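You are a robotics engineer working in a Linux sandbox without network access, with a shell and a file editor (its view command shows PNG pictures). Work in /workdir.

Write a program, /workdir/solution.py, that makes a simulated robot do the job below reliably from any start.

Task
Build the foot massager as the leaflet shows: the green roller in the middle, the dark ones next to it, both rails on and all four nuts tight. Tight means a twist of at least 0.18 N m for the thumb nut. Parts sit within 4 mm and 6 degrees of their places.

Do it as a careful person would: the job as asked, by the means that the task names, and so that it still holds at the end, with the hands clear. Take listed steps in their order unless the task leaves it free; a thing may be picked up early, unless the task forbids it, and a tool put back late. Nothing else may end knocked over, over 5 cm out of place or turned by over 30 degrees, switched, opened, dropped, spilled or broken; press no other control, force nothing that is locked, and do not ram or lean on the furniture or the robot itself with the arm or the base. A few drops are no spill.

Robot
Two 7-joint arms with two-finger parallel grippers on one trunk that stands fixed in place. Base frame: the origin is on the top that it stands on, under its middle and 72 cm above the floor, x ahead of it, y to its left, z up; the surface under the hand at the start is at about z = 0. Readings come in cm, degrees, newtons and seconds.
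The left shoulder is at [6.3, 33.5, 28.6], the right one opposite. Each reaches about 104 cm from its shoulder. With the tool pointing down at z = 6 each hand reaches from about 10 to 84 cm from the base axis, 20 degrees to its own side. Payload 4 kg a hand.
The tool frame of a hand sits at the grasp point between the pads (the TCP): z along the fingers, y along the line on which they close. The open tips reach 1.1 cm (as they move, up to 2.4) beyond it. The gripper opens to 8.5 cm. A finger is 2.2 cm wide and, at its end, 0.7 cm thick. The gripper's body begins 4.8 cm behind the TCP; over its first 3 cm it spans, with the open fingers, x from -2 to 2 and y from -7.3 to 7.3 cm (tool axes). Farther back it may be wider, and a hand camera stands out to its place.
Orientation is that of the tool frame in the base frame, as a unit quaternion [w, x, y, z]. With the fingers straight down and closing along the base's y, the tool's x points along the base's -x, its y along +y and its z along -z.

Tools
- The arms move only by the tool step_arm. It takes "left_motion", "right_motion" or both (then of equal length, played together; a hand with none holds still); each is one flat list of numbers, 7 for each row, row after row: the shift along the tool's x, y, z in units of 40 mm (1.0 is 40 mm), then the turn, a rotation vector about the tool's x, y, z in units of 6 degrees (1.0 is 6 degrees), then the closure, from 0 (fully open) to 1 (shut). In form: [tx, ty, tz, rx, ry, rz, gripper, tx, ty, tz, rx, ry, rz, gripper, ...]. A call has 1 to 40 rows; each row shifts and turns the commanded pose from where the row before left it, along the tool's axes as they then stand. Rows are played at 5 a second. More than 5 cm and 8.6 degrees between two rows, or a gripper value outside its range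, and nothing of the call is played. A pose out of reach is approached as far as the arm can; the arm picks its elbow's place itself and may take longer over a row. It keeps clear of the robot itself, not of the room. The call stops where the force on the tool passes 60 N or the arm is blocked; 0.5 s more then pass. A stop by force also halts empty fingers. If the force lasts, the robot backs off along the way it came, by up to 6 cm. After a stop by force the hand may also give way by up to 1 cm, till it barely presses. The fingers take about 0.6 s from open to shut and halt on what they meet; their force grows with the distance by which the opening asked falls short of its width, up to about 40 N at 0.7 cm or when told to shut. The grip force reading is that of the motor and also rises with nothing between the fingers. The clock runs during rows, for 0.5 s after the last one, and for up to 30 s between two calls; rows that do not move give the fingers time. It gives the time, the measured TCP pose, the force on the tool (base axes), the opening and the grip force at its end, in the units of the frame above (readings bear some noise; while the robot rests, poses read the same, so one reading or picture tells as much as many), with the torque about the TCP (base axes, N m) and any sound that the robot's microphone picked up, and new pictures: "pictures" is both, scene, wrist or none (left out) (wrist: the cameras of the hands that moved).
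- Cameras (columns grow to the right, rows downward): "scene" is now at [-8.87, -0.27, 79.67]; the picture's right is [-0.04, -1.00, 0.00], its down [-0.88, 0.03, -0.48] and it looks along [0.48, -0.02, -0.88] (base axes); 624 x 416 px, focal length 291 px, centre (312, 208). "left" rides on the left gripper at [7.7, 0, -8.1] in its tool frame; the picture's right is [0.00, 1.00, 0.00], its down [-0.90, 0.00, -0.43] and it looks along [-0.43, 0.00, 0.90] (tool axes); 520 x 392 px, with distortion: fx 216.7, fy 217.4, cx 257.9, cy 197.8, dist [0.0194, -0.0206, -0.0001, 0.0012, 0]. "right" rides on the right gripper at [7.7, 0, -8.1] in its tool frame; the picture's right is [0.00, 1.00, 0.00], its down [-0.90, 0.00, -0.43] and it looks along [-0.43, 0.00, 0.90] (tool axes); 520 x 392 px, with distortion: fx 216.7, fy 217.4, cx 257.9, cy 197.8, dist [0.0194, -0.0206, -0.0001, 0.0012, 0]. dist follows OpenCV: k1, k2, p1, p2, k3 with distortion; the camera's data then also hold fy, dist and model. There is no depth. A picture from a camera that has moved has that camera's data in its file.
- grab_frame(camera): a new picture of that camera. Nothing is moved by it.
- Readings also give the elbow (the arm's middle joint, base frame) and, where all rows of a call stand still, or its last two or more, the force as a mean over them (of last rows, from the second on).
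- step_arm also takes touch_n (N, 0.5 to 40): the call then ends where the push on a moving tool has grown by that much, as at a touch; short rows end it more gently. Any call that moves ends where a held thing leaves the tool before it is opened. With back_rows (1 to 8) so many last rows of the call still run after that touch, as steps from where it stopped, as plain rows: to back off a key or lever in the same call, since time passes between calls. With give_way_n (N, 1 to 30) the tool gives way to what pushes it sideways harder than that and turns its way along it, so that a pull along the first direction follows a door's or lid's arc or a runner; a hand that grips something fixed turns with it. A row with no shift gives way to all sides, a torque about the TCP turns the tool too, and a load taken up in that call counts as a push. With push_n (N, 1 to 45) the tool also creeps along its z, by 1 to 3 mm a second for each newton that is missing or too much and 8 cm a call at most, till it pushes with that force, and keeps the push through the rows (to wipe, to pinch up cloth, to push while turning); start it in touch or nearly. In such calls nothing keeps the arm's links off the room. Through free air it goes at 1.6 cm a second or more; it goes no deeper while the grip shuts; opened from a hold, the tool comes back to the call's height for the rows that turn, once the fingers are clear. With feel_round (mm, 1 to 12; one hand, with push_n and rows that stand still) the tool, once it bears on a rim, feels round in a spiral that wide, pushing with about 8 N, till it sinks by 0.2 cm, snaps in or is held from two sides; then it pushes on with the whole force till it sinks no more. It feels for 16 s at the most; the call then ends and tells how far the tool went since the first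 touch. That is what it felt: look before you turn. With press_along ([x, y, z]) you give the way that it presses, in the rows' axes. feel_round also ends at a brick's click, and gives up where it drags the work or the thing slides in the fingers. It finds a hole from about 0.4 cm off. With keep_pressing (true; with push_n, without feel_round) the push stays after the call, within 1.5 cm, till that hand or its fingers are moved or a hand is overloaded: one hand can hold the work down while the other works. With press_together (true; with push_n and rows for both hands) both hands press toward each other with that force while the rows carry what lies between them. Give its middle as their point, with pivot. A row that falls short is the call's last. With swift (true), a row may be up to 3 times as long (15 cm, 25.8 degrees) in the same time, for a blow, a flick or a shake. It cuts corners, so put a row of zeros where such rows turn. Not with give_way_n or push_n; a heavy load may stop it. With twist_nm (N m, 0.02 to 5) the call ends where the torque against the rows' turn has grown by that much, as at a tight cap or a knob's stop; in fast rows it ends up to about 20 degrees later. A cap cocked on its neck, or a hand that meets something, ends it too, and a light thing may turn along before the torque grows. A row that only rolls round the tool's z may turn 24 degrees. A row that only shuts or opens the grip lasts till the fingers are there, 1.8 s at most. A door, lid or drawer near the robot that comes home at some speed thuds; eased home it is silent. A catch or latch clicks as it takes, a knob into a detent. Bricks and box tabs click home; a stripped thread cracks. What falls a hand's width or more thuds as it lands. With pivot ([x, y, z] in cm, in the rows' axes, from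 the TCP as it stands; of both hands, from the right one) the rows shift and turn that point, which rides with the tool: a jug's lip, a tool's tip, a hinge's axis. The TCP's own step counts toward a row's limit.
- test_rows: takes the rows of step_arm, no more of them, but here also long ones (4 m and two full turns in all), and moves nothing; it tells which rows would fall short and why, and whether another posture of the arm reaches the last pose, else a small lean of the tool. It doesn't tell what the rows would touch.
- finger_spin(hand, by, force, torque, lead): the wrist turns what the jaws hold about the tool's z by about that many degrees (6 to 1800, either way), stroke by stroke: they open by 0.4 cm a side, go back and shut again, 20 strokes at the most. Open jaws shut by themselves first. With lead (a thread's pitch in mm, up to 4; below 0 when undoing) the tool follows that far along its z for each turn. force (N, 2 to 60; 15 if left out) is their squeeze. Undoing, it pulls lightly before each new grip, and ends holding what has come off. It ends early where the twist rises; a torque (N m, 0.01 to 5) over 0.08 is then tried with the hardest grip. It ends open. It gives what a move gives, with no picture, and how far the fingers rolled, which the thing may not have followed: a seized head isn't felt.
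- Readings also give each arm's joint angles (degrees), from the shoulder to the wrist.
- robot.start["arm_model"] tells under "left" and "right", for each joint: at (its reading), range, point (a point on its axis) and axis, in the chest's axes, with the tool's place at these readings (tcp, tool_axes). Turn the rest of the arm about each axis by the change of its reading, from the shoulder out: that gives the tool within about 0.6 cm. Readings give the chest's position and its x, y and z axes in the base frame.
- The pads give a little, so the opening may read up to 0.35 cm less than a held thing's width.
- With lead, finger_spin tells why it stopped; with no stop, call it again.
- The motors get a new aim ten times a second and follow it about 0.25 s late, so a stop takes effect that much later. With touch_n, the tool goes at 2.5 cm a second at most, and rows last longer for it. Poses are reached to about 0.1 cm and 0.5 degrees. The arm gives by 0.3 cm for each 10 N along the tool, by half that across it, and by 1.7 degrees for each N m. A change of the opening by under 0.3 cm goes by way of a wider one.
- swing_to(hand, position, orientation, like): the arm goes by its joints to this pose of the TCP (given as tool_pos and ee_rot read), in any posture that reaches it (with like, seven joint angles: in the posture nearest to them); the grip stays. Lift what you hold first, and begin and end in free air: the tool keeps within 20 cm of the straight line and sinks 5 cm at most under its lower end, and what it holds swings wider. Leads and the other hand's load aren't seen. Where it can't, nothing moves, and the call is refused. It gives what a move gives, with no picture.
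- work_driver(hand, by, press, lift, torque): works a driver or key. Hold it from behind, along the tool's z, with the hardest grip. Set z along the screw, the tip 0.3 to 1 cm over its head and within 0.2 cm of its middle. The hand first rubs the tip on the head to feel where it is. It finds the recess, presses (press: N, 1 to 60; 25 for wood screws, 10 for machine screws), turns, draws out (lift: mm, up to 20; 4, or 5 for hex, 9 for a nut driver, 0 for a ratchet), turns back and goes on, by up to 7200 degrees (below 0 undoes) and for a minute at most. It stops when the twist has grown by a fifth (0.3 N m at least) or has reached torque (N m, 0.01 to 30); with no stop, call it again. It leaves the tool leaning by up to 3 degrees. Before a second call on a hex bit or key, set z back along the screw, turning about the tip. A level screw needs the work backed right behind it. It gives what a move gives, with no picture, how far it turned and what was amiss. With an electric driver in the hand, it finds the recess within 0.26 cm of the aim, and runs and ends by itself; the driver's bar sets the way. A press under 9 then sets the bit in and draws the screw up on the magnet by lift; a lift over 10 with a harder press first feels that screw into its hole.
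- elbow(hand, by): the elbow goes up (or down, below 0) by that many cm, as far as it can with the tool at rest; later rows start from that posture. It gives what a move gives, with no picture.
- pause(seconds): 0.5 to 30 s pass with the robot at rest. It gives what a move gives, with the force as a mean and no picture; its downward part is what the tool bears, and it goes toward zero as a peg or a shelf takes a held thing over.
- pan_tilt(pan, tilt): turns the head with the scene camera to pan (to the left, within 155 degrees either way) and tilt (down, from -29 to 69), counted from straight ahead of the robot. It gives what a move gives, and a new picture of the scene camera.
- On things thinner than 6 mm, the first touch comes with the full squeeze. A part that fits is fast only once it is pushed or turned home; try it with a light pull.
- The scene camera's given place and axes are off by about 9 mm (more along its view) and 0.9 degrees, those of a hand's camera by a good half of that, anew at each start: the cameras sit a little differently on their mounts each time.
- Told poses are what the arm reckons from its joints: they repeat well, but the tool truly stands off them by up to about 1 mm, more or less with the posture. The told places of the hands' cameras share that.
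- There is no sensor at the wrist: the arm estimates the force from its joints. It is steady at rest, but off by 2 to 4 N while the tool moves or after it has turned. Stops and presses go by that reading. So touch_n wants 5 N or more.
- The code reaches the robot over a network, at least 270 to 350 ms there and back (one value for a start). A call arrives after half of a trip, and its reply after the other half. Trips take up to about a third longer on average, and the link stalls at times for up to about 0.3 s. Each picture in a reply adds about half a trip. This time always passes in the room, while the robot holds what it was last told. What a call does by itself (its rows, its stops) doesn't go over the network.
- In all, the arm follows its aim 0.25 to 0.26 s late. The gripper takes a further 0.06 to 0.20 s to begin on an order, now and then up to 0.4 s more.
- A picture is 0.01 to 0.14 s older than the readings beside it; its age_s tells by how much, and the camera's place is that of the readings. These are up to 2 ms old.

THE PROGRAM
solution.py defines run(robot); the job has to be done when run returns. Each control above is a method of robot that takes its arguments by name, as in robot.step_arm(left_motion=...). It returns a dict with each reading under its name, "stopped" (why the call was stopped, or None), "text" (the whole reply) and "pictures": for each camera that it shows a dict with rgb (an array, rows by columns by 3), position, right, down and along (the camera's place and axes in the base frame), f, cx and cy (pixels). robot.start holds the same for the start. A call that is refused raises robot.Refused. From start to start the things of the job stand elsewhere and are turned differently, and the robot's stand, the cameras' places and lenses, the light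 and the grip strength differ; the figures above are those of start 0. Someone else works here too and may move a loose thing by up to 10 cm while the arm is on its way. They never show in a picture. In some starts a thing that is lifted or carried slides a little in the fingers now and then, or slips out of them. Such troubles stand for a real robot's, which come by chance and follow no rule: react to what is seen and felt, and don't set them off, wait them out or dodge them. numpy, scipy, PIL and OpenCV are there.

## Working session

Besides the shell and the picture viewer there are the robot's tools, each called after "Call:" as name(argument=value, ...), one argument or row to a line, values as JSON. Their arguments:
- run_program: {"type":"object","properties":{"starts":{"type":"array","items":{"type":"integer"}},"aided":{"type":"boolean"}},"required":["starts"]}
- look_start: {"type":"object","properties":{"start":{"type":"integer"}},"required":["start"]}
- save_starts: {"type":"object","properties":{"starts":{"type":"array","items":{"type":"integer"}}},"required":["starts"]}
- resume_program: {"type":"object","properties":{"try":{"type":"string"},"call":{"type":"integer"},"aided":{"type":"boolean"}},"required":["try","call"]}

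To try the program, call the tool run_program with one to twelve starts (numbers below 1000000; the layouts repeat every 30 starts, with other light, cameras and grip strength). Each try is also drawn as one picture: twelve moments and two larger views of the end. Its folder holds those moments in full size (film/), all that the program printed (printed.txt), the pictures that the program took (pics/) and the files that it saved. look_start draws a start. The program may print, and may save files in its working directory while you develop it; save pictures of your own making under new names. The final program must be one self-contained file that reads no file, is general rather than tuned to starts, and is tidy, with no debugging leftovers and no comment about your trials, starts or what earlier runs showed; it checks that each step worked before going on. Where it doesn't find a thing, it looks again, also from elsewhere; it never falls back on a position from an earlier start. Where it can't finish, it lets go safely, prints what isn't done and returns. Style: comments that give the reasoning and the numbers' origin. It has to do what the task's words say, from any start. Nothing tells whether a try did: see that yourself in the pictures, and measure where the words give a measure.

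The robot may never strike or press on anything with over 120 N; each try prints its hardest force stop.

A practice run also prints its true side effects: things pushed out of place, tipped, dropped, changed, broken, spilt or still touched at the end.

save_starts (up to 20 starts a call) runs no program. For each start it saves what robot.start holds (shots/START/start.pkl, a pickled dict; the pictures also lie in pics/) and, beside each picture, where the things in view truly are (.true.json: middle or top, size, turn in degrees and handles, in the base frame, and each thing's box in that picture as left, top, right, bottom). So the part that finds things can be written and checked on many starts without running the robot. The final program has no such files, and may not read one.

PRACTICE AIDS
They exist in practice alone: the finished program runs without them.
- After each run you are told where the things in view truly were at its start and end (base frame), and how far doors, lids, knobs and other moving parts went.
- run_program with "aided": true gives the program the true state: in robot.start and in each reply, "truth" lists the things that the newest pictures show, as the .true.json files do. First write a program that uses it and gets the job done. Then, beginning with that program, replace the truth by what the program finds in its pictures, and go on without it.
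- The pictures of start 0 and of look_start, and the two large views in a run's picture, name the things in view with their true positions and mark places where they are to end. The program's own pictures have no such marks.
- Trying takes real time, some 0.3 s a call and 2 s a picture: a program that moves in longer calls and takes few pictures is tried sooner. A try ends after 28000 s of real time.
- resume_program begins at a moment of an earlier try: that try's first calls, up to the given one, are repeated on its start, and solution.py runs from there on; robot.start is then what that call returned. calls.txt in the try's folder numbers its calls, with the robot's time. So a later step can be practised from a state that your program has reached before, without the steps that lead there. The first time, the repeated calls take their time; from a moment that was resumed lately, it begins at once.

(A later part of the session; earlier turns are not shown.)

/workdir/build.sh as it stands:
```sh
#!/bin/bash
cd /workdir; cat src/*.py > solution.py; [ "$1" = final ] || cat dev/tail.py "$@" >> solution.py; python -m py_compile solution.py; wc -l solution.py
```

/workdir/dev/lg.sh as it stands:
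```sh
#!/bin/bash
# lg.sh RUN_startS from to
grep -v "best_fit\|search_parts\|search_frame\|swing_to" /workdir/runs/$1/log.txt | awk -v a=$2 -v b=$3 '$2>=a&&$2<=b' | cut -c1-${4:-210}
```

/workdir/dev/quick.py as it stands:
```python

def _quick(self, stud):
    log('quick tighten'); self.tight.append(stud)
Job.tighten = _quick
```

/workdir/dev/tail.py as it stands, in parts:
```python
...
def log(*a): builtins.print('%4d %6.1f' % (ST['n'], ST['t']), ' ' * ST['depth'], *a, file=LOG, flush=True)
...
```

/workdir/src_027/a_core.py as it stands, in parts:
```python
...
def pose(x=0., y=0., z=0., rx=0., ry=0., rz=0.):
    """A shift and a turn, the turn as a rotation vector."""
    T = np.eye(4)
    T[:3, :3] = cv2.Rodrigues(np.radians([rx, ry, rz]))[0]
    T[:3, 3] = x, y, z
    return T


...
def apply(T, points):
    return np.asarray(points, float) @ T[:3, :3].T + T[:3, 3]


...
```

```bash
cd /workdir; dev/lg.sh 030_start123 685 1100 210 | grep -v "^ *[0-9]* *[0-9.]* *best_fit" | head -120
```

```text
 259  687.2   > gauge_nut [ left [-1 -1]] real 800 cpu 147
 259  687.2    INJECT nut 4 10
 260  691.3    FELL <19.88 2.35 11.56 f8.3 l24> TRUE [21.0, -10.0, 7.2] y-6.0 t0
 260  691.3  PRINT Trying again: the nut slipped out of the fingers.
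 260  691.3  > clear_up [] real 805 cpu 147
 261  692.9   set_fingers [ left 3] -> None 3.0
 262  694.7  STATE
 262  694.7  > mount_nut [] real 807 cpu 147
 262  694.7   > survey [ nut] real 807 cpu 147
 265  713.9   plan [ nut [[-1 -1]] [left right]] -> 5.1 right <6.26 7.01 2.85 f60.2 l17> grip[ 0.7  0.   2.3 -0.  18.   0. ] w4.0 gap0.58 
 268  726.7   fit_loose [nut [v86 v87]] -> <5.74 6.43 0.95 f-0.0 l6> TRUE [5.8, 6.4, 0.9] y-104.0 t180
 268  726.7   plan [ nut [[-1 -1]] [right]] -> 23.8 right <6.32 6.80 2.68 f46.6 l34> grip[  -0.7    0.    -1.7    0.  -144.     0. ] w4.0 gap0.30 
 270  734.5   fit_loose [nut [v86 v87 v88]] -> <5.75 6.44 0.97 f-0.1 l5> TRUE [5.8, 6.4, 0.9] y-104.0 t180
 270  734.5   plan [ nut [[-1 -1]] [right]] -> 23.1 right <6.26 6.80 2.71 f46.1 l32> grip[  -0.7    0.    -1.7    0.  -144.     0. ] w4.0 gap0.37 
 272  742.5   feel [ right] -> 0.00 <6.26 6.80 2.71 f46.1 l32> at <6.31 6.77 2.66 f46.1 l32>
 273  744.0   set_fingers [ right 0] -> None 2.4
 274  745.6   > put_down [ right] real 884 cpu 170
 275  747.2    free_spot [ right] -> <33.00 -26.11 2.04 h120.0 s90.0> 
 277  759.6    CALL elbow {'hand': 'right', 'by': 40} None {'right hand out of reach, approached as far as the arm can': 'row 1'} [34.01, -27.54, 4.8] [-29.1, 55.2, -10.3, 108.0, -26.0, 64.1, 161.3] 2.4
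 278  761.9    feel [ right 0.40] -> 0.21 <33.99 -27.55 2.62 f119.9 l54> at <33.95 -27.57 2.83 f119.9 l54>
 279  763.4    set_fingers [ right 4.00] -> None 4.04
 280  765.0   > survey [ nut] real 909 cpu 174
 282  781.1   plan [ nut [[-1 -1]] [left right]] -> 1.3 right <33.10 -25.85 3.77 f15.0 l2> grip[0.  0.  2.1 0.  0.  0. ] w4.0 gap1.18 
 285  794.4   fit_loose [nut [v93 v94]] -> <33.14 -25.98 1.56 h-88.7 s102.3> TRUE [33.1, -26.1, 1.7] y30.0 t90
 285  794.4   plan [ nut [[-1 -1]] [right]] -> 17.7 right <33.23 -25.97 3.18 f1.3 l0> grip[  1.6   0.   -0.4  -0.  102.    0. ] w4.0 gap0.66 
 287  810.7   feel [ right] -> 0.00 <33.23 -25.97 3.18 f1.3 l0> at <33.17 -25.94 3.16 f1.4 l1>
 288  812.1   set_fingers [ right 0] -> None 1.8
 288  812.1  PRINT Trying again: the fingers did not close on the nut as they should.
 288  812.1  > clear_up [] real 969 cpu 200
 289  813.3   set_fingers [ right 3] -> None 2.96
 290  815.2  STATE
 290  815.2  > mount_nut [] real 972 cpu 200
 290  815.2   > survey [ nut] real 972 cpu 200
 291  817.6   plan [ nut [[-1 -1]] [left right]] -> 2.3 right <33.18 -25.65 3.45 f15.0 l1> grip[0.  0.  2.1 0.  0.  0. ] w4.0 gap0.92 
 293  827.5   fit_loose [nut [v97 v98]] -> <32.77 -25.82 1.36 h84.0 s103.8> TRUE [33.1, -26.0, 1.7] y1.0 t90
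 293  827.5   plan [ nut [[-1 -1]] [right]] -> 18.2 right <33.27 -25.85 3.40 f-6.1 l14> grip[ -2.1   0.    0.   -0.  -90.   -0. ] w4.0 gap0.68 
 294  842.5   fit_loose [nut [v97 v98 v99]] -> <32.99 -25.96 1.46 h178.1 s84.5> TRUE [33.1, -26.0, 1.7] y1.0 t90
 294  842.5   plan [ nut [[-1 -1]] [right]] -> 11.6 right <33.04 -24.53 3.39 f-91.8 l36> grip[ 1.8  0.   1.6  0.  48.  -0. ] w4.0 gap0.46 
 296  865.0   CALL elbow {'hand': 'right', 'by': 40} None {'right hand out of reach, approached as far as the arm can': 'row 1'} [33.17, -20.67, 8.65] [61.5, 40.1, 20.1, 113.1, 14.5, 56.4, -145.6] 4.04
 297  866.0   fit_loose [nut [v97 v98 v99 v101]] -> <32.89 -25.82 1.78 f88.4 l70> TRUE [33.1, -26.0, 1.7] y1.0 t90
 297  866.0   plan [ nut [[-1 -1]] [right]] -> 19.5 right <33.58 -26.38 3.69 f-4.6 l25> grip[ -2.1   0.    0.   -0.  -90.   -0. ] w4.0 gap0.50 
 298  888.2   fit_loose [nut [v97 v98 v99 v101 v102]] -> <32.89 -25.83 1.80 f89.1 l69> TRUE [33.1, -26.0, 1.7] y1.0 t90
 298  888.2   plan [ nut [[-1 -1]] [right]] -> 18.3 right <33.62 -26.39 3.69 f-3.8 l26> grip[ -2.1   0.    0.   -0.  -90.   -0. ] w4.0 gap0.49 
 300  915.5   feel [ right] -> 0.00 <33.62 -26.39 3.69 f-3.8 l26> at <33.69 -26.41 3.72 f-3.9 l26>
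 301  917.0   set_fingers [ right 0] -> None 1.8
 301  917.0  PRINT Trying again: the fingers did not close on the nut as they should.
 301  917.0  > clear_up [] real 1113 cpu 274
 302  918.4   set_fingers [ right 3] -> None 2.96
 303  920.2  STATE
 303  920.2  > mount_nut [] real 1115 cpu 274
 303  920.2   > survey [ nut] real 1115 cpu 274
 304  922.8   plan [ nut [[-1 -1]] [left right]] -> 3.3 right <33.20 -25.18 3.49 f15.0 l1> grip[0.  0.  2.1 0.  0.  0. ] w4.0 gap0.96 
 306  935.6   fit_loose [nut [v105 v106]] -> <32.76 -25.52 1.36 f84.0 l67> TRUE [33.2, -25.5, 1.7] y-7.0 t90
 306  935.6   plan [ nut [[-1 -1]] [right]] -> 19.8 right <33.39 -25.55 3.37 f-7.2 l17> grip[ -2.1   0.   -0.2  -0.  -96.   -0. ] w4.0 gap0.60 
 307  947.6   fit_loose [nut [v105 v106 v107]] -> <33.13 -25.56 1.55 h176.6 s84.7> TRUE [33.2, -25.5, 1.7] y-7.0 t90
 307  947.6   plan [ nut [[-1 -1]] [right]] -> 11.6 right <33.26 -24.19 3.60 f-92.9 l43> grip[ 1.9  0.   1.6  0.  42.  -0. ] w4.0 gap0.59 
 308  968.3   fit_loose [nut [v105 v106 v107 v108]] -> <33.12 -25.56 1.53 h-4.9 s88.4> TRUE [33.2, -25.5, 1.7] y-7.0 t90
 308  968.3   plan [ nut [[-1 -1]] [right]] -> 13.6 right <33.48 -27.11 3.41 f78.3 l48> grip[ 1.9  0.   1.6  0.  42.  -0. ] w4.0 gap0.32 
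 310  998.9   CALL elbow {'hand': 'right', 'by': 40} None {'right hand out of reach, approached as far as the arm can': 'row 1'} [34.2, -31.88, 7.78] [-38.8, 44.9, -5.6, 119.1, -36.0, 57.9, 142.7] 4.08
 311 1000.0   fit_loose [nut [v105 v106 v107 v108 v110]] -> <33.00 -25.37 1.80 f86.0 l69> TRUE [33.2, -25.5, 1.7] y-7.0 t90
 311 1000.0   plan [ nut [[-1 -1]] [right]] -> 20.6 right <33.54 -25.38 3.83 f-4.7 l15> grip[ -2.1   0.   -0.2  -0.  -96.   -0. ] w4.0 gap1.09 
 313 1030.4   feel [ right] -> 0.00 <33.54 -25.38 3.83 f-4.7 l15> at <33.40 -25.40 3.77 f-4.5 l15>
 314 1031.6   set_fingers [ right 0] -> None 1.8
 314 1031.6  PRINT Trying again: the fingers did not close on the nut as they should.
 314 1031.6  > clear_up [] real 1257 cpu 351
 315 1033.0   set_fingers [ right 3] -> None 2.96
 316 1034.9  STATE
 316 1034.9  > mount_nut [] real 1259 cpu 351
 316 1034.9   > survey [ nut] real 1259 cpu 351
 318 1045.8   plan [ nut [[-1 -1]] [left right]] -> 4.0 left <33.35 -25.24 3.70 f-60.0 l2> grip[0.  0.  2.1 0.  0.  0. ] w4.0 gap1.16 
 321 1061.9   fit_loose [nut [v115 v116]] -> <33.36 -25.52 1.73 h169.9 s91.6> TRUE [33.3, -25.4, 1.7] y-5.0 t90
 321 1061.9   plan [ nut [[-1 -1]] [left]] -> 19.0 left <33.52 -24.62 3.63 f-100.1 l26> grip[ 1.9  0.   0.9 -0.  66.   0. ] w4.0 gap0.88 
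 322 1074.4   fit_loose [nut [v115 v116 v117]] -> <33.30 -25.43 1.58 h175.3 s88.9> TRUE [33.3, -25.4, 1.7] y-5.0 t90
 322 1074.4   plan [ nut [[-1 -1]] [left]] -> 18.1 left <33.38 -24.42 3.42 f-94.7 l29> grip[ 1.8  0.   1.1  0.  60.  -0. ] w4.0 gap0.68 
 324 1081.1   feel [ left] -> 0.00 <33.38 -24.42 3.42 f-94.7 l29> at <33.41 -24.46 3.43 f-94.9 l29>
 325 1082.3   set_fingers [ left 0] -> None 2.4
 326 1083.9   > put_down [ left] real 1318 cpu 376
 327 1085.5    free_spot [ left] -> <33.00 25.89 4.97 h90.0 s0.0> 
```

```bash
cd /workdir; dev/lg.sh 030_start197 235 345 230 | head -70; echo; dev/lg.sh 030_start139 420 450 230
```

```text
  69  242.0   fit_loose [toothed [v26 v27]] -> <35.87 -16.87 1.63 h0.2 s0.0> TRUE [35.9, -16.8, 1.7] y-90.0 t11
  69  242.0   plan [ toothed [2] [right]] -> 3.7 right <39.86 -16.35 3.40 f0.2 l16> grip[4.  0.  1.8 0.  0.  0. ] w4.8 gap0.47 
  71  254.5   feel [ right] -> 0.00 <39.86 -16.35 3.40 f0.2 l16> at <39.81 -16.37 3.41 f0.0 l16>
  72  256.4   set_fingers [ right 0] -> None 3.41
  74  260.9   see_load [ right v28] -> None in tool [-4.01 -0.    1.91 -0.26 -0.18 -0.52] TRUE [28.5, -11.2, 9.3] y-90.0 t4
  74  260.9   fit_frame [ [v28] [0.25 0.25 0.06 0.15 0.15 0.60]] -> [<28.51 -0.00 0.02 h-90.0 s0.0> 0.77] TRUE [28.5, 0.0, 3.5] y-90.0 t0
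  76  264.7   feel [ right] -> 2.53 <32.51 -11.25 5.64 f-0.5 l0> at <32.56 -11.25 8.17 f-0.5 l0>
  76  264.7   height_over [ right] -> 2.23 
  76  264.7   height_over [ right] -> 2.23 
  78  267.6   see_load [ right v29] -> None in tool [-4.02 -0.03  2.03 -0.25  1.   -0.3 ] TRUE [28.6, -11.2, 9.3] y-90.0 t5
  78  267.6   fit_frame [ [v29] [0.25 0.25 0.06 0.15 0.15 0.60]] -> [<28.52 -0.01 0.02 h-90.0 s0.0> 0.78] TRUE [28.5, 0.0, 3.5] y-90.0 t0
  80  271.6   feel [ right] -> 2.40 <32.54 -11.27 5.68 f-0.3 l1> at <32.52 -11.15 8.07 f-0.3 l1>
  80  271.6   height_over [ right] -> 2.10 
  80  271.6   height_over [ right] -> 2.10 
  82  274.7   see_load [ right v30] -> None in tool [-4.08 -0.01  2.35 -0.24  6.98 -0.49] TRUE [28.6, -11.3, 9.0] y-90.0 t10
  82  274.7   fit_frame [ [v30] [0.25 0.25 0.06 0.15 0.15 0.60]] -> [<28.52 -0.03 -0.00 h-90.0 s0.0> 0.79] TRUE [28.5, 0.0, 3.5] y-90.0 t0
  83  276.7   see_load [ right v31] -> None in tool [-4.04 -0.02  2.32 -0.24  7.47 -0.44] TRUE [28.7, -11.3, 9.3] y-90.0 t7
  83  276.7   fit_frame [ [v31] [0.25 0.25 0.06 0.15 0.15 0.60]] -> [<28.51 -0.02 0.02 h-89.9 s0.0> 0.80] TRUE [28.5, 0.0, 3.5] y-90.0 t0
  85  281.4   feel [ right] -> 0.00 <32.73 -11.28 5.50 f-0.4 l7> at <32.76 -11.24 5.64 f-0.2 l8>
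  85  281.4   height_over [ right] -> -0.14 
  87  283.8   set_fingers [ right 4.61] -> None 4.61
  89  286.4    fit mount_roller [v32] [-0.55  0.08 -0.43 -0.    1.64  0.14] 0.65 TRUE [28.4, -11.2, 4.0] y-90.0 t7
  89  286.4  PRINT Trying again: the toothed roller does not lie in its slot.
  89  286.4  > clear_up [] real 360 cpu 96
  90  288.1   set_fingers [ right 5.61] -> None 5.59
  91  289.9  STATE
  91  289.9  > mount_roller [ toothed] real 362 cpu 96
  91  289.9   > survey [ toothed] real 362 cpu 96
  92  292.7   plan [ toothed [2] [left right]] -> 2.5 left <28.38 -11.56 5.41 f0.1 l16> grip[0.  0.  1.4 0.  0.  0. ] w4.8 gap0.57 
  95  318.1   fit_loose [toothed [v35 v36]] -> <28.42 -11.20 4.03 h-0.1 s0.7> TRUE [28.4, -11.2, 4.0] y-90.0 t7
  95  318.1   plan [ toothed [2] [left]] -> 2.6 left <28.40 -11.59 5.40 f-0.0 l16> grip[0.  0.  1.4 0.  0.  0. ] w4.8 gap0.59 
  97  325.7   feel [ left] -> 0.00 <28.40 -11.59 5.40 f-0.0 l16> at <28.36 -11.51 5.38 f0.1 l16>
  98  327.4   set_fingers [ left 0] -> None 3.36
 100  331.7   see_load [ left v37] -> None in tool [ 0.03 -0.03  1.43  0.02 -0.06  0.14] TRUE [28.4, -11.1, 9.1] y-90.0 t9
 100  331.7   fit_frame [ [v37] [0.25 0.25 0.06 0.15 0.15 0.60]] -> [<28.49 0.05 0.03 h-89.9 s0.0> 0.86] TRUE [28.5, 0.0, 3.5] y-90.0 t0
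 102  336.5   feel [ left] -> 0.29 <28.47 -11.18 5.16 f0.2 l0> at <28.46 -11.20 5.45 f0.2 l0>
 102  336.5   height_over [ left] -> -0.01 
 104  338.9   set_fingers [ left 4.56] -> None 4.56
 106  341.6    fit mount_roller [v38] [-0.21  0.09 -0.23 -0.    0.95  0.31] 0.67 TRUE [28.4, -11.1, 4.0] y-90.0 t20
 106  341.6  STATE
 106  341.6  > mount_rail [ 1] real 432 cpu 118
 106  341.6   plan [ rail [1] [left right]] -> 1.4 right <25.82 -49.36 3.34 f-89.4 l4> grip[2.8 0.  2.1 0.  0.  0. ] w3.6 gap1.21 
 106  341.6   plan [ rail [1] [left right]] -> 3.1 left <33.78 41.37 3.56 f0.8 l17> grip[ 3.   0.   2.3  0.   4.  -0. ] w3.6 gap0.44 

 151  427.8    feel [ right 0.30] -> 0.74 <41.13 -46.73 2.56 f-2.3 l0> at <41.25 -46.73 3.29 f-2.3 l0>
 153  431.9   plan [ rail [-1] [left right]] -> 0.9 right <43.92 -49.35 2.62 f-2.3 l0> grip[2.8 0.  2.1 0.  0.  0. ] w3.6 gap0.58 
 156  438.4   fit_loose [rail [v50 v51 v52]] -> <41.14 -49.00 0.49 h177.7 s0.4> TRUE [41.2, -49.1, 0.5] y178.0 t0
 156  438.4   plan [ rail [-1] [right]] -> 0.9 right <43.94 -49.13 2.62 f-2.3 l0> grip[2.8 0.  2.1 0.  0.  0. ] w3.6 gap0.58 
 158  447.2   feel [ right] -> 0.60 <43.94 -49.13 2.62 f-2.3 l0> at <43.84 -49.15 3.21 f-2.4 l0>
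 158  447.2  PRINT Trying again: the fingers met something on their way to the rail.
 158  447.2  > clear_up [] real 508 cpu 108
 159  448.8   set_fingers [ right 4.61] -> None 4.59
```

```bash
cd /workdir; dev/lg.sh 030_start139 395 500 230 | grep -v best_fit; sed -n '148,162p' runs/030_start139/joints.txt | cut -c1-260
```

```text
 139  395.3    fit_frame [ [v46] [0.25 0.25 0.06 0.15 0.15 0.60]] -> [<31.94 -0.97 0.01 h-110.9 s0.0> 0.77] TRUE [31.8, -0.9, 3.5] y-111.0 t0
 141  398.8    feel [ left] -> 0.00 <27.94 -11.43 5.44 f-20.9 l0> at <27.95 -11.45 5.41 f-20.9 l0>
 142  400.8    set_fingers [ left 0] -> None 3.39
 144  403.2    set_fingers [ left 4.60] -> None 4.59
 145  404.9   plan [ rail [-1] [left right]] -> 5.7 right <44.01 -46.94 2.98 f-2.7 l2> grip[2.8 0.  2.5 0.  0.  0. ] w2.9 gap0.12 
 149  417.2   fit_loose [rail [v47 v48 v49]] -> <41.13 -46.73 0.48 h177.7 s0.1> TRUE [41.2, -46.8, 0.5] y178.0 t0
 149  417.2   plan [ rail [-1] [right]] -> 5.8 right <43.92 -46.85 3.02 f-2.3 l0> grip[2.8 0.  2.5 0.  0.  0. ] w2.9 gap0.11 
 149  417.2   > drag [ rail <41.13 -46.73 0.48 h177.7 s0.1> 5.8 right <43.92 -46.85 3.02 f-2.3 l0> grip[2.8 0.  2.5 0.  0.  0. ] w2.9 gap0.11] real 482 cpu 103
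 151  427.8    feel [ right 0.30] -> 0.74 <41.13 -46.73 2.56 f-2.3 l0> at <41.25 -46.73 3.29 f-2.3 l0>
 153  431.9   plan [ rail [-1] [left right]] -> 0.9 right <43.92 -49.35 2.62 f-2.3 l0> grip[2.8 0.  2.1 0.  0.  0. ] w3.6 gap0.58 
 156  438.4   fit_loose [rail [v50 v51 v52]] -> <41.14 -49.00 0.49 h177.7 s0.4> TRUE [41.2, -49.1, 0.5] y178.0 t0
 156  438.4   plan [ rail [-1] [right]] -> 0.9 right <43.94 -49.13 2.62 f-2.3 l0> grip[2.8 0.  2.1 0.  0.  0. ] w3.6 gap0.58 
 158  447.2   feel [ right] -> 0.60 <43.94 -49.13 2.62 f-2.3 l0> at <43.84 -49.15 3.21 f-2.4 l0>
 158  447.2  PRINT Trying again: the fingers met something on their way to the rail.
 158  447.2  > clear_up [] real 508 cpu 108
 159  448.8   set_fingers [ right 4.61] -> None 4.59
 160  450.7  STATE
 160  450.7  > mount_rail [ -1] real 510 cpu 108
 160  450.7   > survey [ rail] real 510 cpu 108
 161  453.5   plan [ rail [-1] [left right]] -> 3.5 right <38.82 -49.34 3.83 f-2.6 l24> grip[ 3.1  0.   2.1  0.   8.  -0. ] w3.6 gap1.02 
 164  467.3   fit_loose [rail [v55 v56 v57]] -> <35.40 -50.92 0.42 h177.8 s0.4> TRUE [35.5, -50.9, 0.5] y178.0 t0
 164  467.3   plan [ rail [-1] [right]] -> 2.2 right <38.20 -51.01 2.56 f-2.2 l0> grip[2.8 0.  2.1 0.  0.  0. ] w3.6 gap0.51 
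 165  474.2   fit_loose [rail [v55 v56 v57 v58]] -> <35.41 -50.89 0.47 h177.8 s0.4> TRUE [35.5, -50.9, 0.5] y178.0 t0
 165  474.2   plan [ rail [-1] [right]] -> 1.9 right <38.21 -50.98 2.61 f-2.2 l0> grip[2.8 0.  2.1 0.  0.  0. ] w3.6 gap0.57 
 167  484.7   feel [ right] -> 0.00 <38.21 -50.98 2.61 f-2.2 l0> at <38.17 -50.98 2.57 f-2.1 l0>
 168  486.1   set_fingers [ right 0] -> None 1.99
 169  487.9   INJECT rail 21 25
 170  495.5   FELL <28.62 3.47 11.12 f69.2 l0> TRUE [27.6, 0.4, 6.2] y-112.0 t0
 170  495.5  PRINT Trying again: the rail slipped out of the fingers.
 170  495.5  > clear_up [] real 559 cpu 127
 171  497.2   set_fingers [ right 3] -> None 3.0
 172  499.0  STATE
 172  499.0  > straighten [ right] real 561 cpu 127
148 step_arm ([41.86, -55.16, 15.44], [-39.5, 26.8, -9.7, 102.8, 4.2, 52.3, 25.6], 6.52, [1.0, 0.5, 0.3]) None
149 step_arm ([44.14, -47.12, 9.46], [-27.8, 31.3, -9.1, 109.7, 5.4, 40.9, 13.3], 2.91, [1.2, -0.1, 0.2]) None
150 step_arm ([41.2, -46.68, 4.58], [-26.1, 34.2, -6.5, 118.8, 8.1, 27.4, 11.3], 0.0, [1.1, 0.6, 1.2]) None
151 step_arm ([41.25, -46.73, 3.29], [-25.8, 36.1, -6.0, 119.1, 8.4, 25.3, 11.1], 0.0, [-0.2, -0.2, 0.0]) stopped in row 7 (right hand): the force on the tool changed by as much as was asked; the commanded pose now lies on the row's line, as far along as the t
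152 step_arm ([41.27, -49.06, 3.29], [-29.5, 36.7, -6.6, 117.4, 8.7, 26.4, 14.1], 0.0, [-0.5, 3.9, 6.3]) None
153 step_arm ([41.19, -49.19, 7.0], [-30.5, 31.8, -7.8, 116.1, 7.7, 32.6, 15.1], 0.0, [0.7, -1.1, -2.8]) None
154 step_arm ([42.25, -41.31, 15.35], [-21.0, 20.7, -10.3, 113.4, 5.1, 46.2, 5.4], 6.47, [-1.1, -1.2, 0.7]) None
155 step_arm ([41.63, -57.33, 15.32], [-39.6, 26.9, -7.1, 102.6, 4.1, 50.7, 28.2], 6.47, [-0.7, 0.7, -0.6]) None
156 step_arm ([43.91, -49.35, 9.01], [-28.0, 31.4, -6.3, 110.3, 5.4, 38.5, 15.9], 3.61, [-0.5, -1.4, -0.7]) None
157 step_arm ([43.91, -49.16, 6.59], [-27.8, 34.4, -6.1, 111.1, 5.6, 35.2, 15.8], 3.61, [-1.5, -0.4, -0.1]) None
158 step_arm ([43.84, -49.15, 3.21], [-27.4, 38.5, -5.4, 112.7, 6.1, 29.3, 15.5], 3.61, [0.7, 0.3, 1.3]) stopped in row 8 (right hand): the force on the tool changed by as much as was asked; the commanded pose now lies on the row's line, as far along as the to
159 step_arm ([43.85, -49.16, 3.2], [-27.4, 38.5, -5.4, 112.7, 6.1, 29.3, 15.5], 4.59, [0.6, -0.1, -0.4]) None
160 step_arm ([43.96, -49.19, 8.24], [-28.3, 32.4, -6.5, 110.6, 5.1, 37.4, 16.3], 4.59, [1.1, -0.7, -0.7]) None
161 step_arm ([41.77, 28.99, 29.91], [22.8, 8.1, 19.2, 99.5, -2.7, 73.0, -2.9], 4.59, [-0.2, -0.5, -0.2]) ([42.02, -30.38, 30.01], [-9.7, 9.2, -15.9, 98.2, 2.5, 73.2, -6.9], 4.59, [-0.7, -1.4, -1.2]) None
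162 step_arm ([37.91, -37.28, 15.48], [4.0, 21.7, -11.1, 118.4, 30.8, 55.8, -38.0], 6.47, [0.9, 1.1, -0.1]) None
```

```bash
cd /workdir; cat > dev/shift.py <<'EOF'

# practice only: falsifies the believed place of the frame now and then, as if someone had moved it
SH = {'rng': None}
def _shifted(name, p):
    f = getattr(Job, name)
    def g(self, *a, **k):
        if SH['rng'] is None: SH['rng'] = np.random.default_rng(int(abs(self.robot.start['pictures']['scene']['f']) * 1000) + 1)
        rng = SH['rng']
        if rng.random() < p:
            d, a_, yaw = rng.uniform(1, 10), rng.uniform(0, 360), rng.uniform(-20, 20) * (rng.random() < .5)
            s = apply(pose(rz=a_), [d, 0, 0]); s[0] = np.clip(s[0], -6, 3)
            self.frame = pose(*s) @ self.frame @ pose(rz=yaw); log('SHIFT', name, s, yaw)
        return f(self, *a, **k)
    setattr(Job, name, g)
for n_, p_ in (('mount_roller', .3), ('mount_rail', .4), ('check_rail', .3), ('mount_nut', .4)): _shifted(n_, p_)
EOF
./build.sh dev/quick.py dev/shift.py
```

```text
1797 solution.py
```

Call:
run_program(
  starts=[0,6,7,12],
  aided=true,
)

```text
start 0: the program ran to its end; ended at 664 s after 252 calls; force stops 0; side effects: none; picture: runs/031_start0/film.png
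truly, at the start (base frame, cm): massager frame middle [36.3, 3.3, 3.5], turned -86.0 degrees; ribbed roller middle [40.0, 39.4, 2.9], turned -90.0 degrees; toothed roller middle [40.0, 33.2, 2.9], turned -90.0 degrees; ribbed roller middle [40.0, 27.0, 2.9], turned -90.0 degrees; cover rail middle [36.0, 46.5, 2.2], turned 0.0 degrees; toothed roller middle [40.0, -17.0, 2.9], turned -90.0 degrees; jade roller middle [40.0, -23.2, 2.9], turned -90.0 degrees; cover rail middle [34.5, -40.5, 1.5], turned -22.0 degrees; thumb nut middle [26.0, 28.0, 1.4], turned -90.0 degrees; thumb nut middle [26.0, 36.0, 1.4], turned -90.0 degrees; thumb nut middle [26.0, -18.0, 1.4], turned -90.0 degrees; thumb nut middle [26.8, -23.6, 1.4], turned -131.0 degrees; rubber bands drawer middle [67.7, 0.4, 30.4], slid to 0.0 (shut 0.0, open 9.0); spare batteries drawer middle [67.7, -8.8, 37.0], slid to 0.0 (shut 0.0, open 9.0); hose washers drawer middle [67.7, 0.4, 37.0], slid to 0.0 (shut 0.0, open 9.0); foot massager leaflet middle [60.9, 5.0, 13.3], turned -90.0 degrees
truly, at the end (base frame, cm): massager frame middle [36.3, 3.4, 3.5], turned -86.0 degrees; ribbed roller middle [36.0, 8.9, 4.0], turned -86.0 degrees; toothed roller middle [35.6, 14.6, 4.0], turned -86.0 degrees; ribbed roller middle [36.8, -2.2, 4.0], turned -86.0 degrees; cover rail middle [43.7, 3.9, 5.3], turned -86.0 degrees; toothed roller middle [37.1, -7.8, 4.0], turned -86.0 degrees; jade roller middle [36.4, 3.4, 4.0], turned -86.0 degrees; cover rail middle [28.9, 2.9, 5.3], turned 94.0 degrees; thumb nut middle [43.1, 12.3, 7.2], turned -152.0 degrees; thumb nut middle [28.3, 11.2, 7.2], turned -86.0 degrees; thumb nut middle [44.3, -4.5, 7.2], turned -131.0 degrees; thumb nut middle [29.5, -5.5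, 7.2], turned -172.0 degrees; flat batteries drawer middle [67.7, 18.8, 30.4], slid to 0.0 (shut 0.0, open 9.0); green roller tray middle [36.0, 36.5, 1.6], turned -90.0 degrees; green spares tray middle [36.0, -26.5, 1.6], turned -90.0 degrees; coat buttons drawer middle [67.7, 18.8, 37.0], slid to 0.0 (shut 0.0, open 9.0)
truly, parts that move: rubber bands drawer slides from 0 (shut) to 90 (open) mm: 0 at the start, 0 to 0 on the way, 0 at the end; spare batteries drawer slides from 0 (shut) to 90 (open) mm: 0 at the start, 0 to 0 on the way, 0 at the end; hose washers drawer slides from 0 (shut) to 90 (open) mm: 0 at the start, 0 to 0 on the way, 0 at the end; flat batteries drawer slides from 0 (shut) to 90 (open) mm: 0 at the start, 0 to 0 on the way, 0 at the end; coat buttons drawer slides from 0 (shut) to 90 (open) mm: 0 at the start, 0 to 0 on the way, 0 at the end; spare pegs drawer slides from 0 (shut) to 90 (open) mm: 0 at the start, 0 to 0 on the way, 0 at the end
412 Trying again: a rail does not lie flat on its wall.
664 The foot massager is built.

start 6: the program ran to its end; ended at 631 s after 231 calls; force stops 0; side effects: none; picture: runs/031_start6/film.png
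truly, at the start (base frame, cm): massager frame middle [32.5, -12.3, 3.5], turned -85.0 degrees; ribbed roller middle [40.0, 24.4, 2.9], turned -90.0 degrees; toothed roller middle [40.0, 18.2, 2.9], turned -90.0 degrees; ribbed roller middle [40.0, 12.0, 2.9], turned -90.0 degrees; cover rail middle [36.0, 31.5, 2.2], turned 0.0 degrees; toothed roller middle [40.0, -32.0, 2.9], turned -90.0 degrees; jade roller middle [40.0, -38.2, 2.9], turned -90.0 degrees; cover rail middle [37.0, -57.9, 1.0], turned -167.0 degrees; thumb nut middle [23.6, 11.0, 1.4], turned 49.0 degrees; thumb nut middle [26.0, 21.0, 1.4], turned -90.0 degrees; thumb nut middle [24.2, -36.0, 1.4], turned 163.0 degrees; thumb nut middle [34.1, -43.5, 1.4], turned -164.0 degrees; flat batteries drawer middle [67.7, 3.8, 30.4], slid to 0.0 (shut 0.0, open 9.0); coat buttons drawer middle [67.7, 3.8, 37.0], slid to 0.0 (shut 0.0, open 9.0); spare pegs drawer middle [67.7, -5.4, 30.4], slid to 0.0 (shut 0.0, open 9.0); tap washers drawer middle [67.7, -5.4, 37.0], slid to 0.0 (shut 0.0, open 9.0)
truly, at the end (base frame, cm): massager frame middle [32.5, -12.3, 3.5], turned -85.0 degrees; ribbed roller middle [32.1, -6.7, 4.0], turned -85.0 degrees; toothed roller middle [31.5, -1.1, 4.0], turned -85.0 degrees; ribbed roller middle [33.1, -17.8, 4.0], turned -85.0 degrees; cover rail middle [40.0, -11.7, 5.3], turned -85.0 degrees; toothed roller middle [33.6, -23.4, 4.0], turned -85.0 degrees; jade roller middle [32.6, -12.3, 4.0], turned -85.0 degrees; cover rail middle [25.2, -12.9, 5.3], turned 95.0 degrees; thumb nut middle [39.1, -3.2, 7.2], turned 145.0 degrees; thumb nut middle [24.4, -4.6, 7.2], turned -61.0 degrees; thumb nut middle [25.9, -21.3, 7.2], turned 165.0 degrees; thumb nut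 middle [40.6, -20.0, 7.2], turned -129.0 degrees; green roller tray middle [36.0, 21.5, 1.6], turned -90.0 degrees; green spares tray middle [36.0, -41.5, 1.6], turned -90.0 degrees; flat batteries drawer middle [67.7, 3.8, 30.4], slid to 0.0 (shut 0.0, open 9.0); coat buttons drawer middle [67.7, 3.8, 37.0], slid to 0.0 (shut 0.0, open 9.0)
truly, parts that move: flat batteries drawer slides from 0 (shut) to 90 (open) mm: 0 at the start, 0 to 0 on the way, 0 at the end; coat buttons drawer slides from 0 (shut) to 90 (open) mm: 0 at the start, 0 to 0 on the way, 0 at the end; spare pegs drawer slides from 0 (shut) to 90 (open) mm: 0 at the start, 0 to 0 on the way, 0 at the end; tap washers drawer slides from 0 (shut) to 90 (open) mm: 0 at the start, 0 to 0 on the way, 0 at the end; odds and ends drawer slides from 0 (shut) to 90 (open) mm: 0 at the start, 0 to 0 on the way, 0 at the end; spare batteries drawer slides from 0 (shut) to 90 (open) mm: 0 at the start, 0 to 0 on the way, 0 at the end; rubber bands drawer slides from 0 (shut) to 90 (open) mm: 0 at the start, 0 to 0 on the way, 0 at the end; hose washers drawer slides from 0 (shut) to 90 (open) mm: 0 at the start, 0 to 0 on the way, 0 at the end
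630 The foot massager is built.

start 7: the program ran to its end; ended at 703 s after 249 calls; force stops 0; side effects: none; picture: runs/031_start7/film.png
truly, at the start (base frame, cm): massager frame middle [32.8, -0.2, 3.5], turned -89.0 degrees; ribbed roller middle [40.0, 34.4, 2.9], turned -90.0 degrees; toothed roller middle [40.0, 28.2, 2.9], turned -90.0 degrees; ribbed roller middle [40.0, 22.0, 2.9], turned -90.0 degrees; cover rail middle [36.0, 41.5, 2.2], turned 0.0 degrees; toothed roller middle [39.4, -16.9, 1.7], turned -90.0 degrees; jade roller middle [40.0, -28.2, 2.9], turned -90.0 degrees; cover rail middle [31.7, -48.3, 1.1], turned 17.0 degrees; thumb nut middle [26.0, 23.0, 1.4], turned -90.0 degrees; thumb nut middle [26.0, 31.0, 1.4], turned -90.0 degrees; thumb nut middle [28.6, -25.9, 1.4], turned 32.0 degrees; thumb nut middle [24.7, -37.9, 1.4], turned 91.0 degrees; odds and ends drawer middle [67.7, -13.8, 30.4], slid to 0.0 (shut 0.0, open 9.0); rubber bands drawer middle [67.7, -4.6, 30.4], slid to 0.0 (shut 0.0, open 9.0); hose washers drawer middle [67.7, -4.6, 37.0], slid to 0.0 (shut 0.0, open 9.0); foot massager leaflet middle [60.9, 0.0, 13.3], turned -90.0 degrees
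truly, at the end (base frame, cm): massager frame middle [32.8, -0.2, 3.5], turned -89.0 degrees; ribbed roller middle [32.8, 5.4, 4.0], turned -89.0 degrees; toothed roller middle [32.7, 11.1, 4.0], turned -89.0 degrees; ribbed roller middle [32.9, -5.8, 4.0], turned -89.0 degrees; cover rail middle [40.3, -0.1, 5.3], turned -89.0 degrees; toothed roller middle [33.0, -11.4, 4.0], turned -89.0 degrees; jade roller middle [32.9, -0.2, 4.0], turned -89.0 degrees; cover rail middle [25.4, -0.2, 5.3], turned -89.0 degrees; thumb nut middle [40.3, -8.5, 7.2], turned -157.0 degrees; thumb nut middle [40.1, 8.3, 7.2], turned -89.0 degrees; thumb nut middle [25.5, -8.6, 7.2], turned 23.0 degrees; thumb nut middle [25.3, 8.2, 7.2], turned 160.0 degrees; green roller tray middle [36.0, 31.5, 1.6], turned -90.0 degrees; green spares tray middle [36.0, -31.5, 1.6], turned -90.0 degrees; flat batteries drawer middle [67.7, 13.8, 30.4], slid to 0.0 (shut 0.0, open 9.0); odds and ends drawer middle [67.7, -13.8, 30.4], slid to 0.0 (shut 0.0, open 9.0)
truly, parts that move: odds and ends drawer slides from 0 (shut) to 90 (open) mm: 0 at the start, 0 to 0 on the way, 0 at the end; rubber bands drawer slides from 0 (shut) to 90 (open) mm: 0 at the start, 0 to 0 on the way, 0 at the end; hose washers drawer slides from 0 (shut) to 90 (open) mm: 0 at the start, 0 to 0 on the way, 0 at the end; flat batteries drawer slides from 0 (shut) to 90 (open) mm: 0 at the start, 0 to 0 on the way, 0 at the end; coat buttons drawer slides from 0 (shut) to 90 (open) mm: 0 at the start, 0 to 0 on the way, 0 at the end; spare pegs drawer slides from 0 (shut) to 90 (open) mm: 0 at the start, 0 to 0 on the way, 0 at the end
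277 Trying again: the toothed roller does not lie in its slot.
702 The foot massager is built.

start 12: the program ran to its end; ended at 719 s after 280 calls; force stops 0; side effects: none; picture: runs/031_start12/film.png
truly, at the start (base frame, cm): massager frame middle [31.4, -6.4, 3.5], turned -80.0 degrees; ribbed roller middle [35.0, 29.4, 2.9], turned -90.0 degrees; toothed roller middle [35.0, 23.2, 2.9], turned -90.0 degrees; ribbed roller middle [35.0, 17.0, 2.9], turned -90.0 degrees; cover rail middle [31.0, 36.5, 2.2], turned 0.0 degrees; toothed roller middle [35.0, -27.0, 2.9], turned -90.0 degrees; jade roller middle [35.0, -33.2, 2.9], turned -90.0 degrees; cover rail middle [35.0, -52.0, 1.4], turned 66.0 degrees; thumb nut middle [21.0, 18.0, 1.4], turned -90.0 degrees; thumb nut middle [21.0, 26.0, 1.4], turned -90.0 degrees; thumb nut middle [23.7, -30.6, 1.4], turned -74.0 degrees; thumb nut middle [23.5, -36.8, 1.4], turned -171.0 degrees; rubber bands drawer middle [62.7, -9.6, 30.4], slid to 0.0 (shut 0.0, open 9.0); hose washers drawer middle [62.7, -9.6, 37.0], slid to 0.0 (shut 0.0, open 9.0); flat batteries drawer middle [62.7, 8.8, 30.4], slid to 0.0 (shut 0.0, open 9.0); coat buttons drawer middle [62.7, 8.8, 37.0], slid to 0.0 (shut 0.0, open 9.0)
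truly, at the end (base frame, cm): massager frame middle [31.4, -6.4, 3.5], turned -80.0 degrees; ribbed roller middle [30.5, -0.9, 4.0], turned -80.0 degrees; toothed roller middle [29.5, 4.7, 4.0], turned -80.0 degrees; ribbed roller middle [32.4, -11.9, 4.0], turned -80.0 degrees; cover rail middle [24.1, -7.6, 5.3], turned -80.0 degrees; toothed roller middle [33.4, -17.4, 4.0], turned -80.0 degrees; jade roller middle [31.4, -6.4, 4.0], turned -80.0 degrees; cover rail middle [38.7, -5.1, 5.3], turned -80.0 degrees; thumb nut middle [25.6, -16.0, 7.2], turned -146.0 degrees; thumb nut middle [40.1, -13.4, 7.2], turned 122.0 degrees; thumb nut middle [37.2, 3.2, 7.2], turned -35.0 degrees; thumb nut middle [22.6, 0.6, 7.2], turned -148.0 degrees; flat batteries drawer middle [62.7, 8.8, 30.4], slid to 0.0 (shut 0.0, open 9.0); coat buttons drawer middle [62.7, 8.8, 37.0], slid to 0.0 (shut 0.0, open 9.0); odds and ends drawer middle [62.7, -18.8, 30.4], slid to 0.0 (shut 0.0, open 9.0); spare batteries drawer middle [62.7, -18.8, 37.0], slid to 0.0 (shut 0.0, open 9.0)
truly, parts that move: rubber bands drawer slides from 0 (shut) to 90 (open) mm: 0 at the start, 0 to 0 on the way, 0 at the end; hose washers drawer slides from 0 (shut) to 90 (open) mm: 0 at the start, 0 to 0 on the way, 0 at the end; flat batteries drawer slides from 0 (shut) to 90 (open) mm: 0 at the start, 0 to 0 on the way, 0 at the end; coat buttons drawer slides from 0 (shut) to 90 (open) mm: 0 at the start, 0 to 0 on the way, 0 at the end; spare pegs drawer slides from 0 (shut) to 90 (open) mm: 0 at the start, 0 to 0 on the way, 0 at the end; odds and ends drawer slides from 0 (shut) to 90 (open) mm: 0 at the start, 0 to 0 on the way, 0 at the end; spare batteries drawer slides from 0 (shut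) to 90 (open) mm: 0 at the start, 0 to 0 on the way, 0 at the end
718 The foot massager is built.
```

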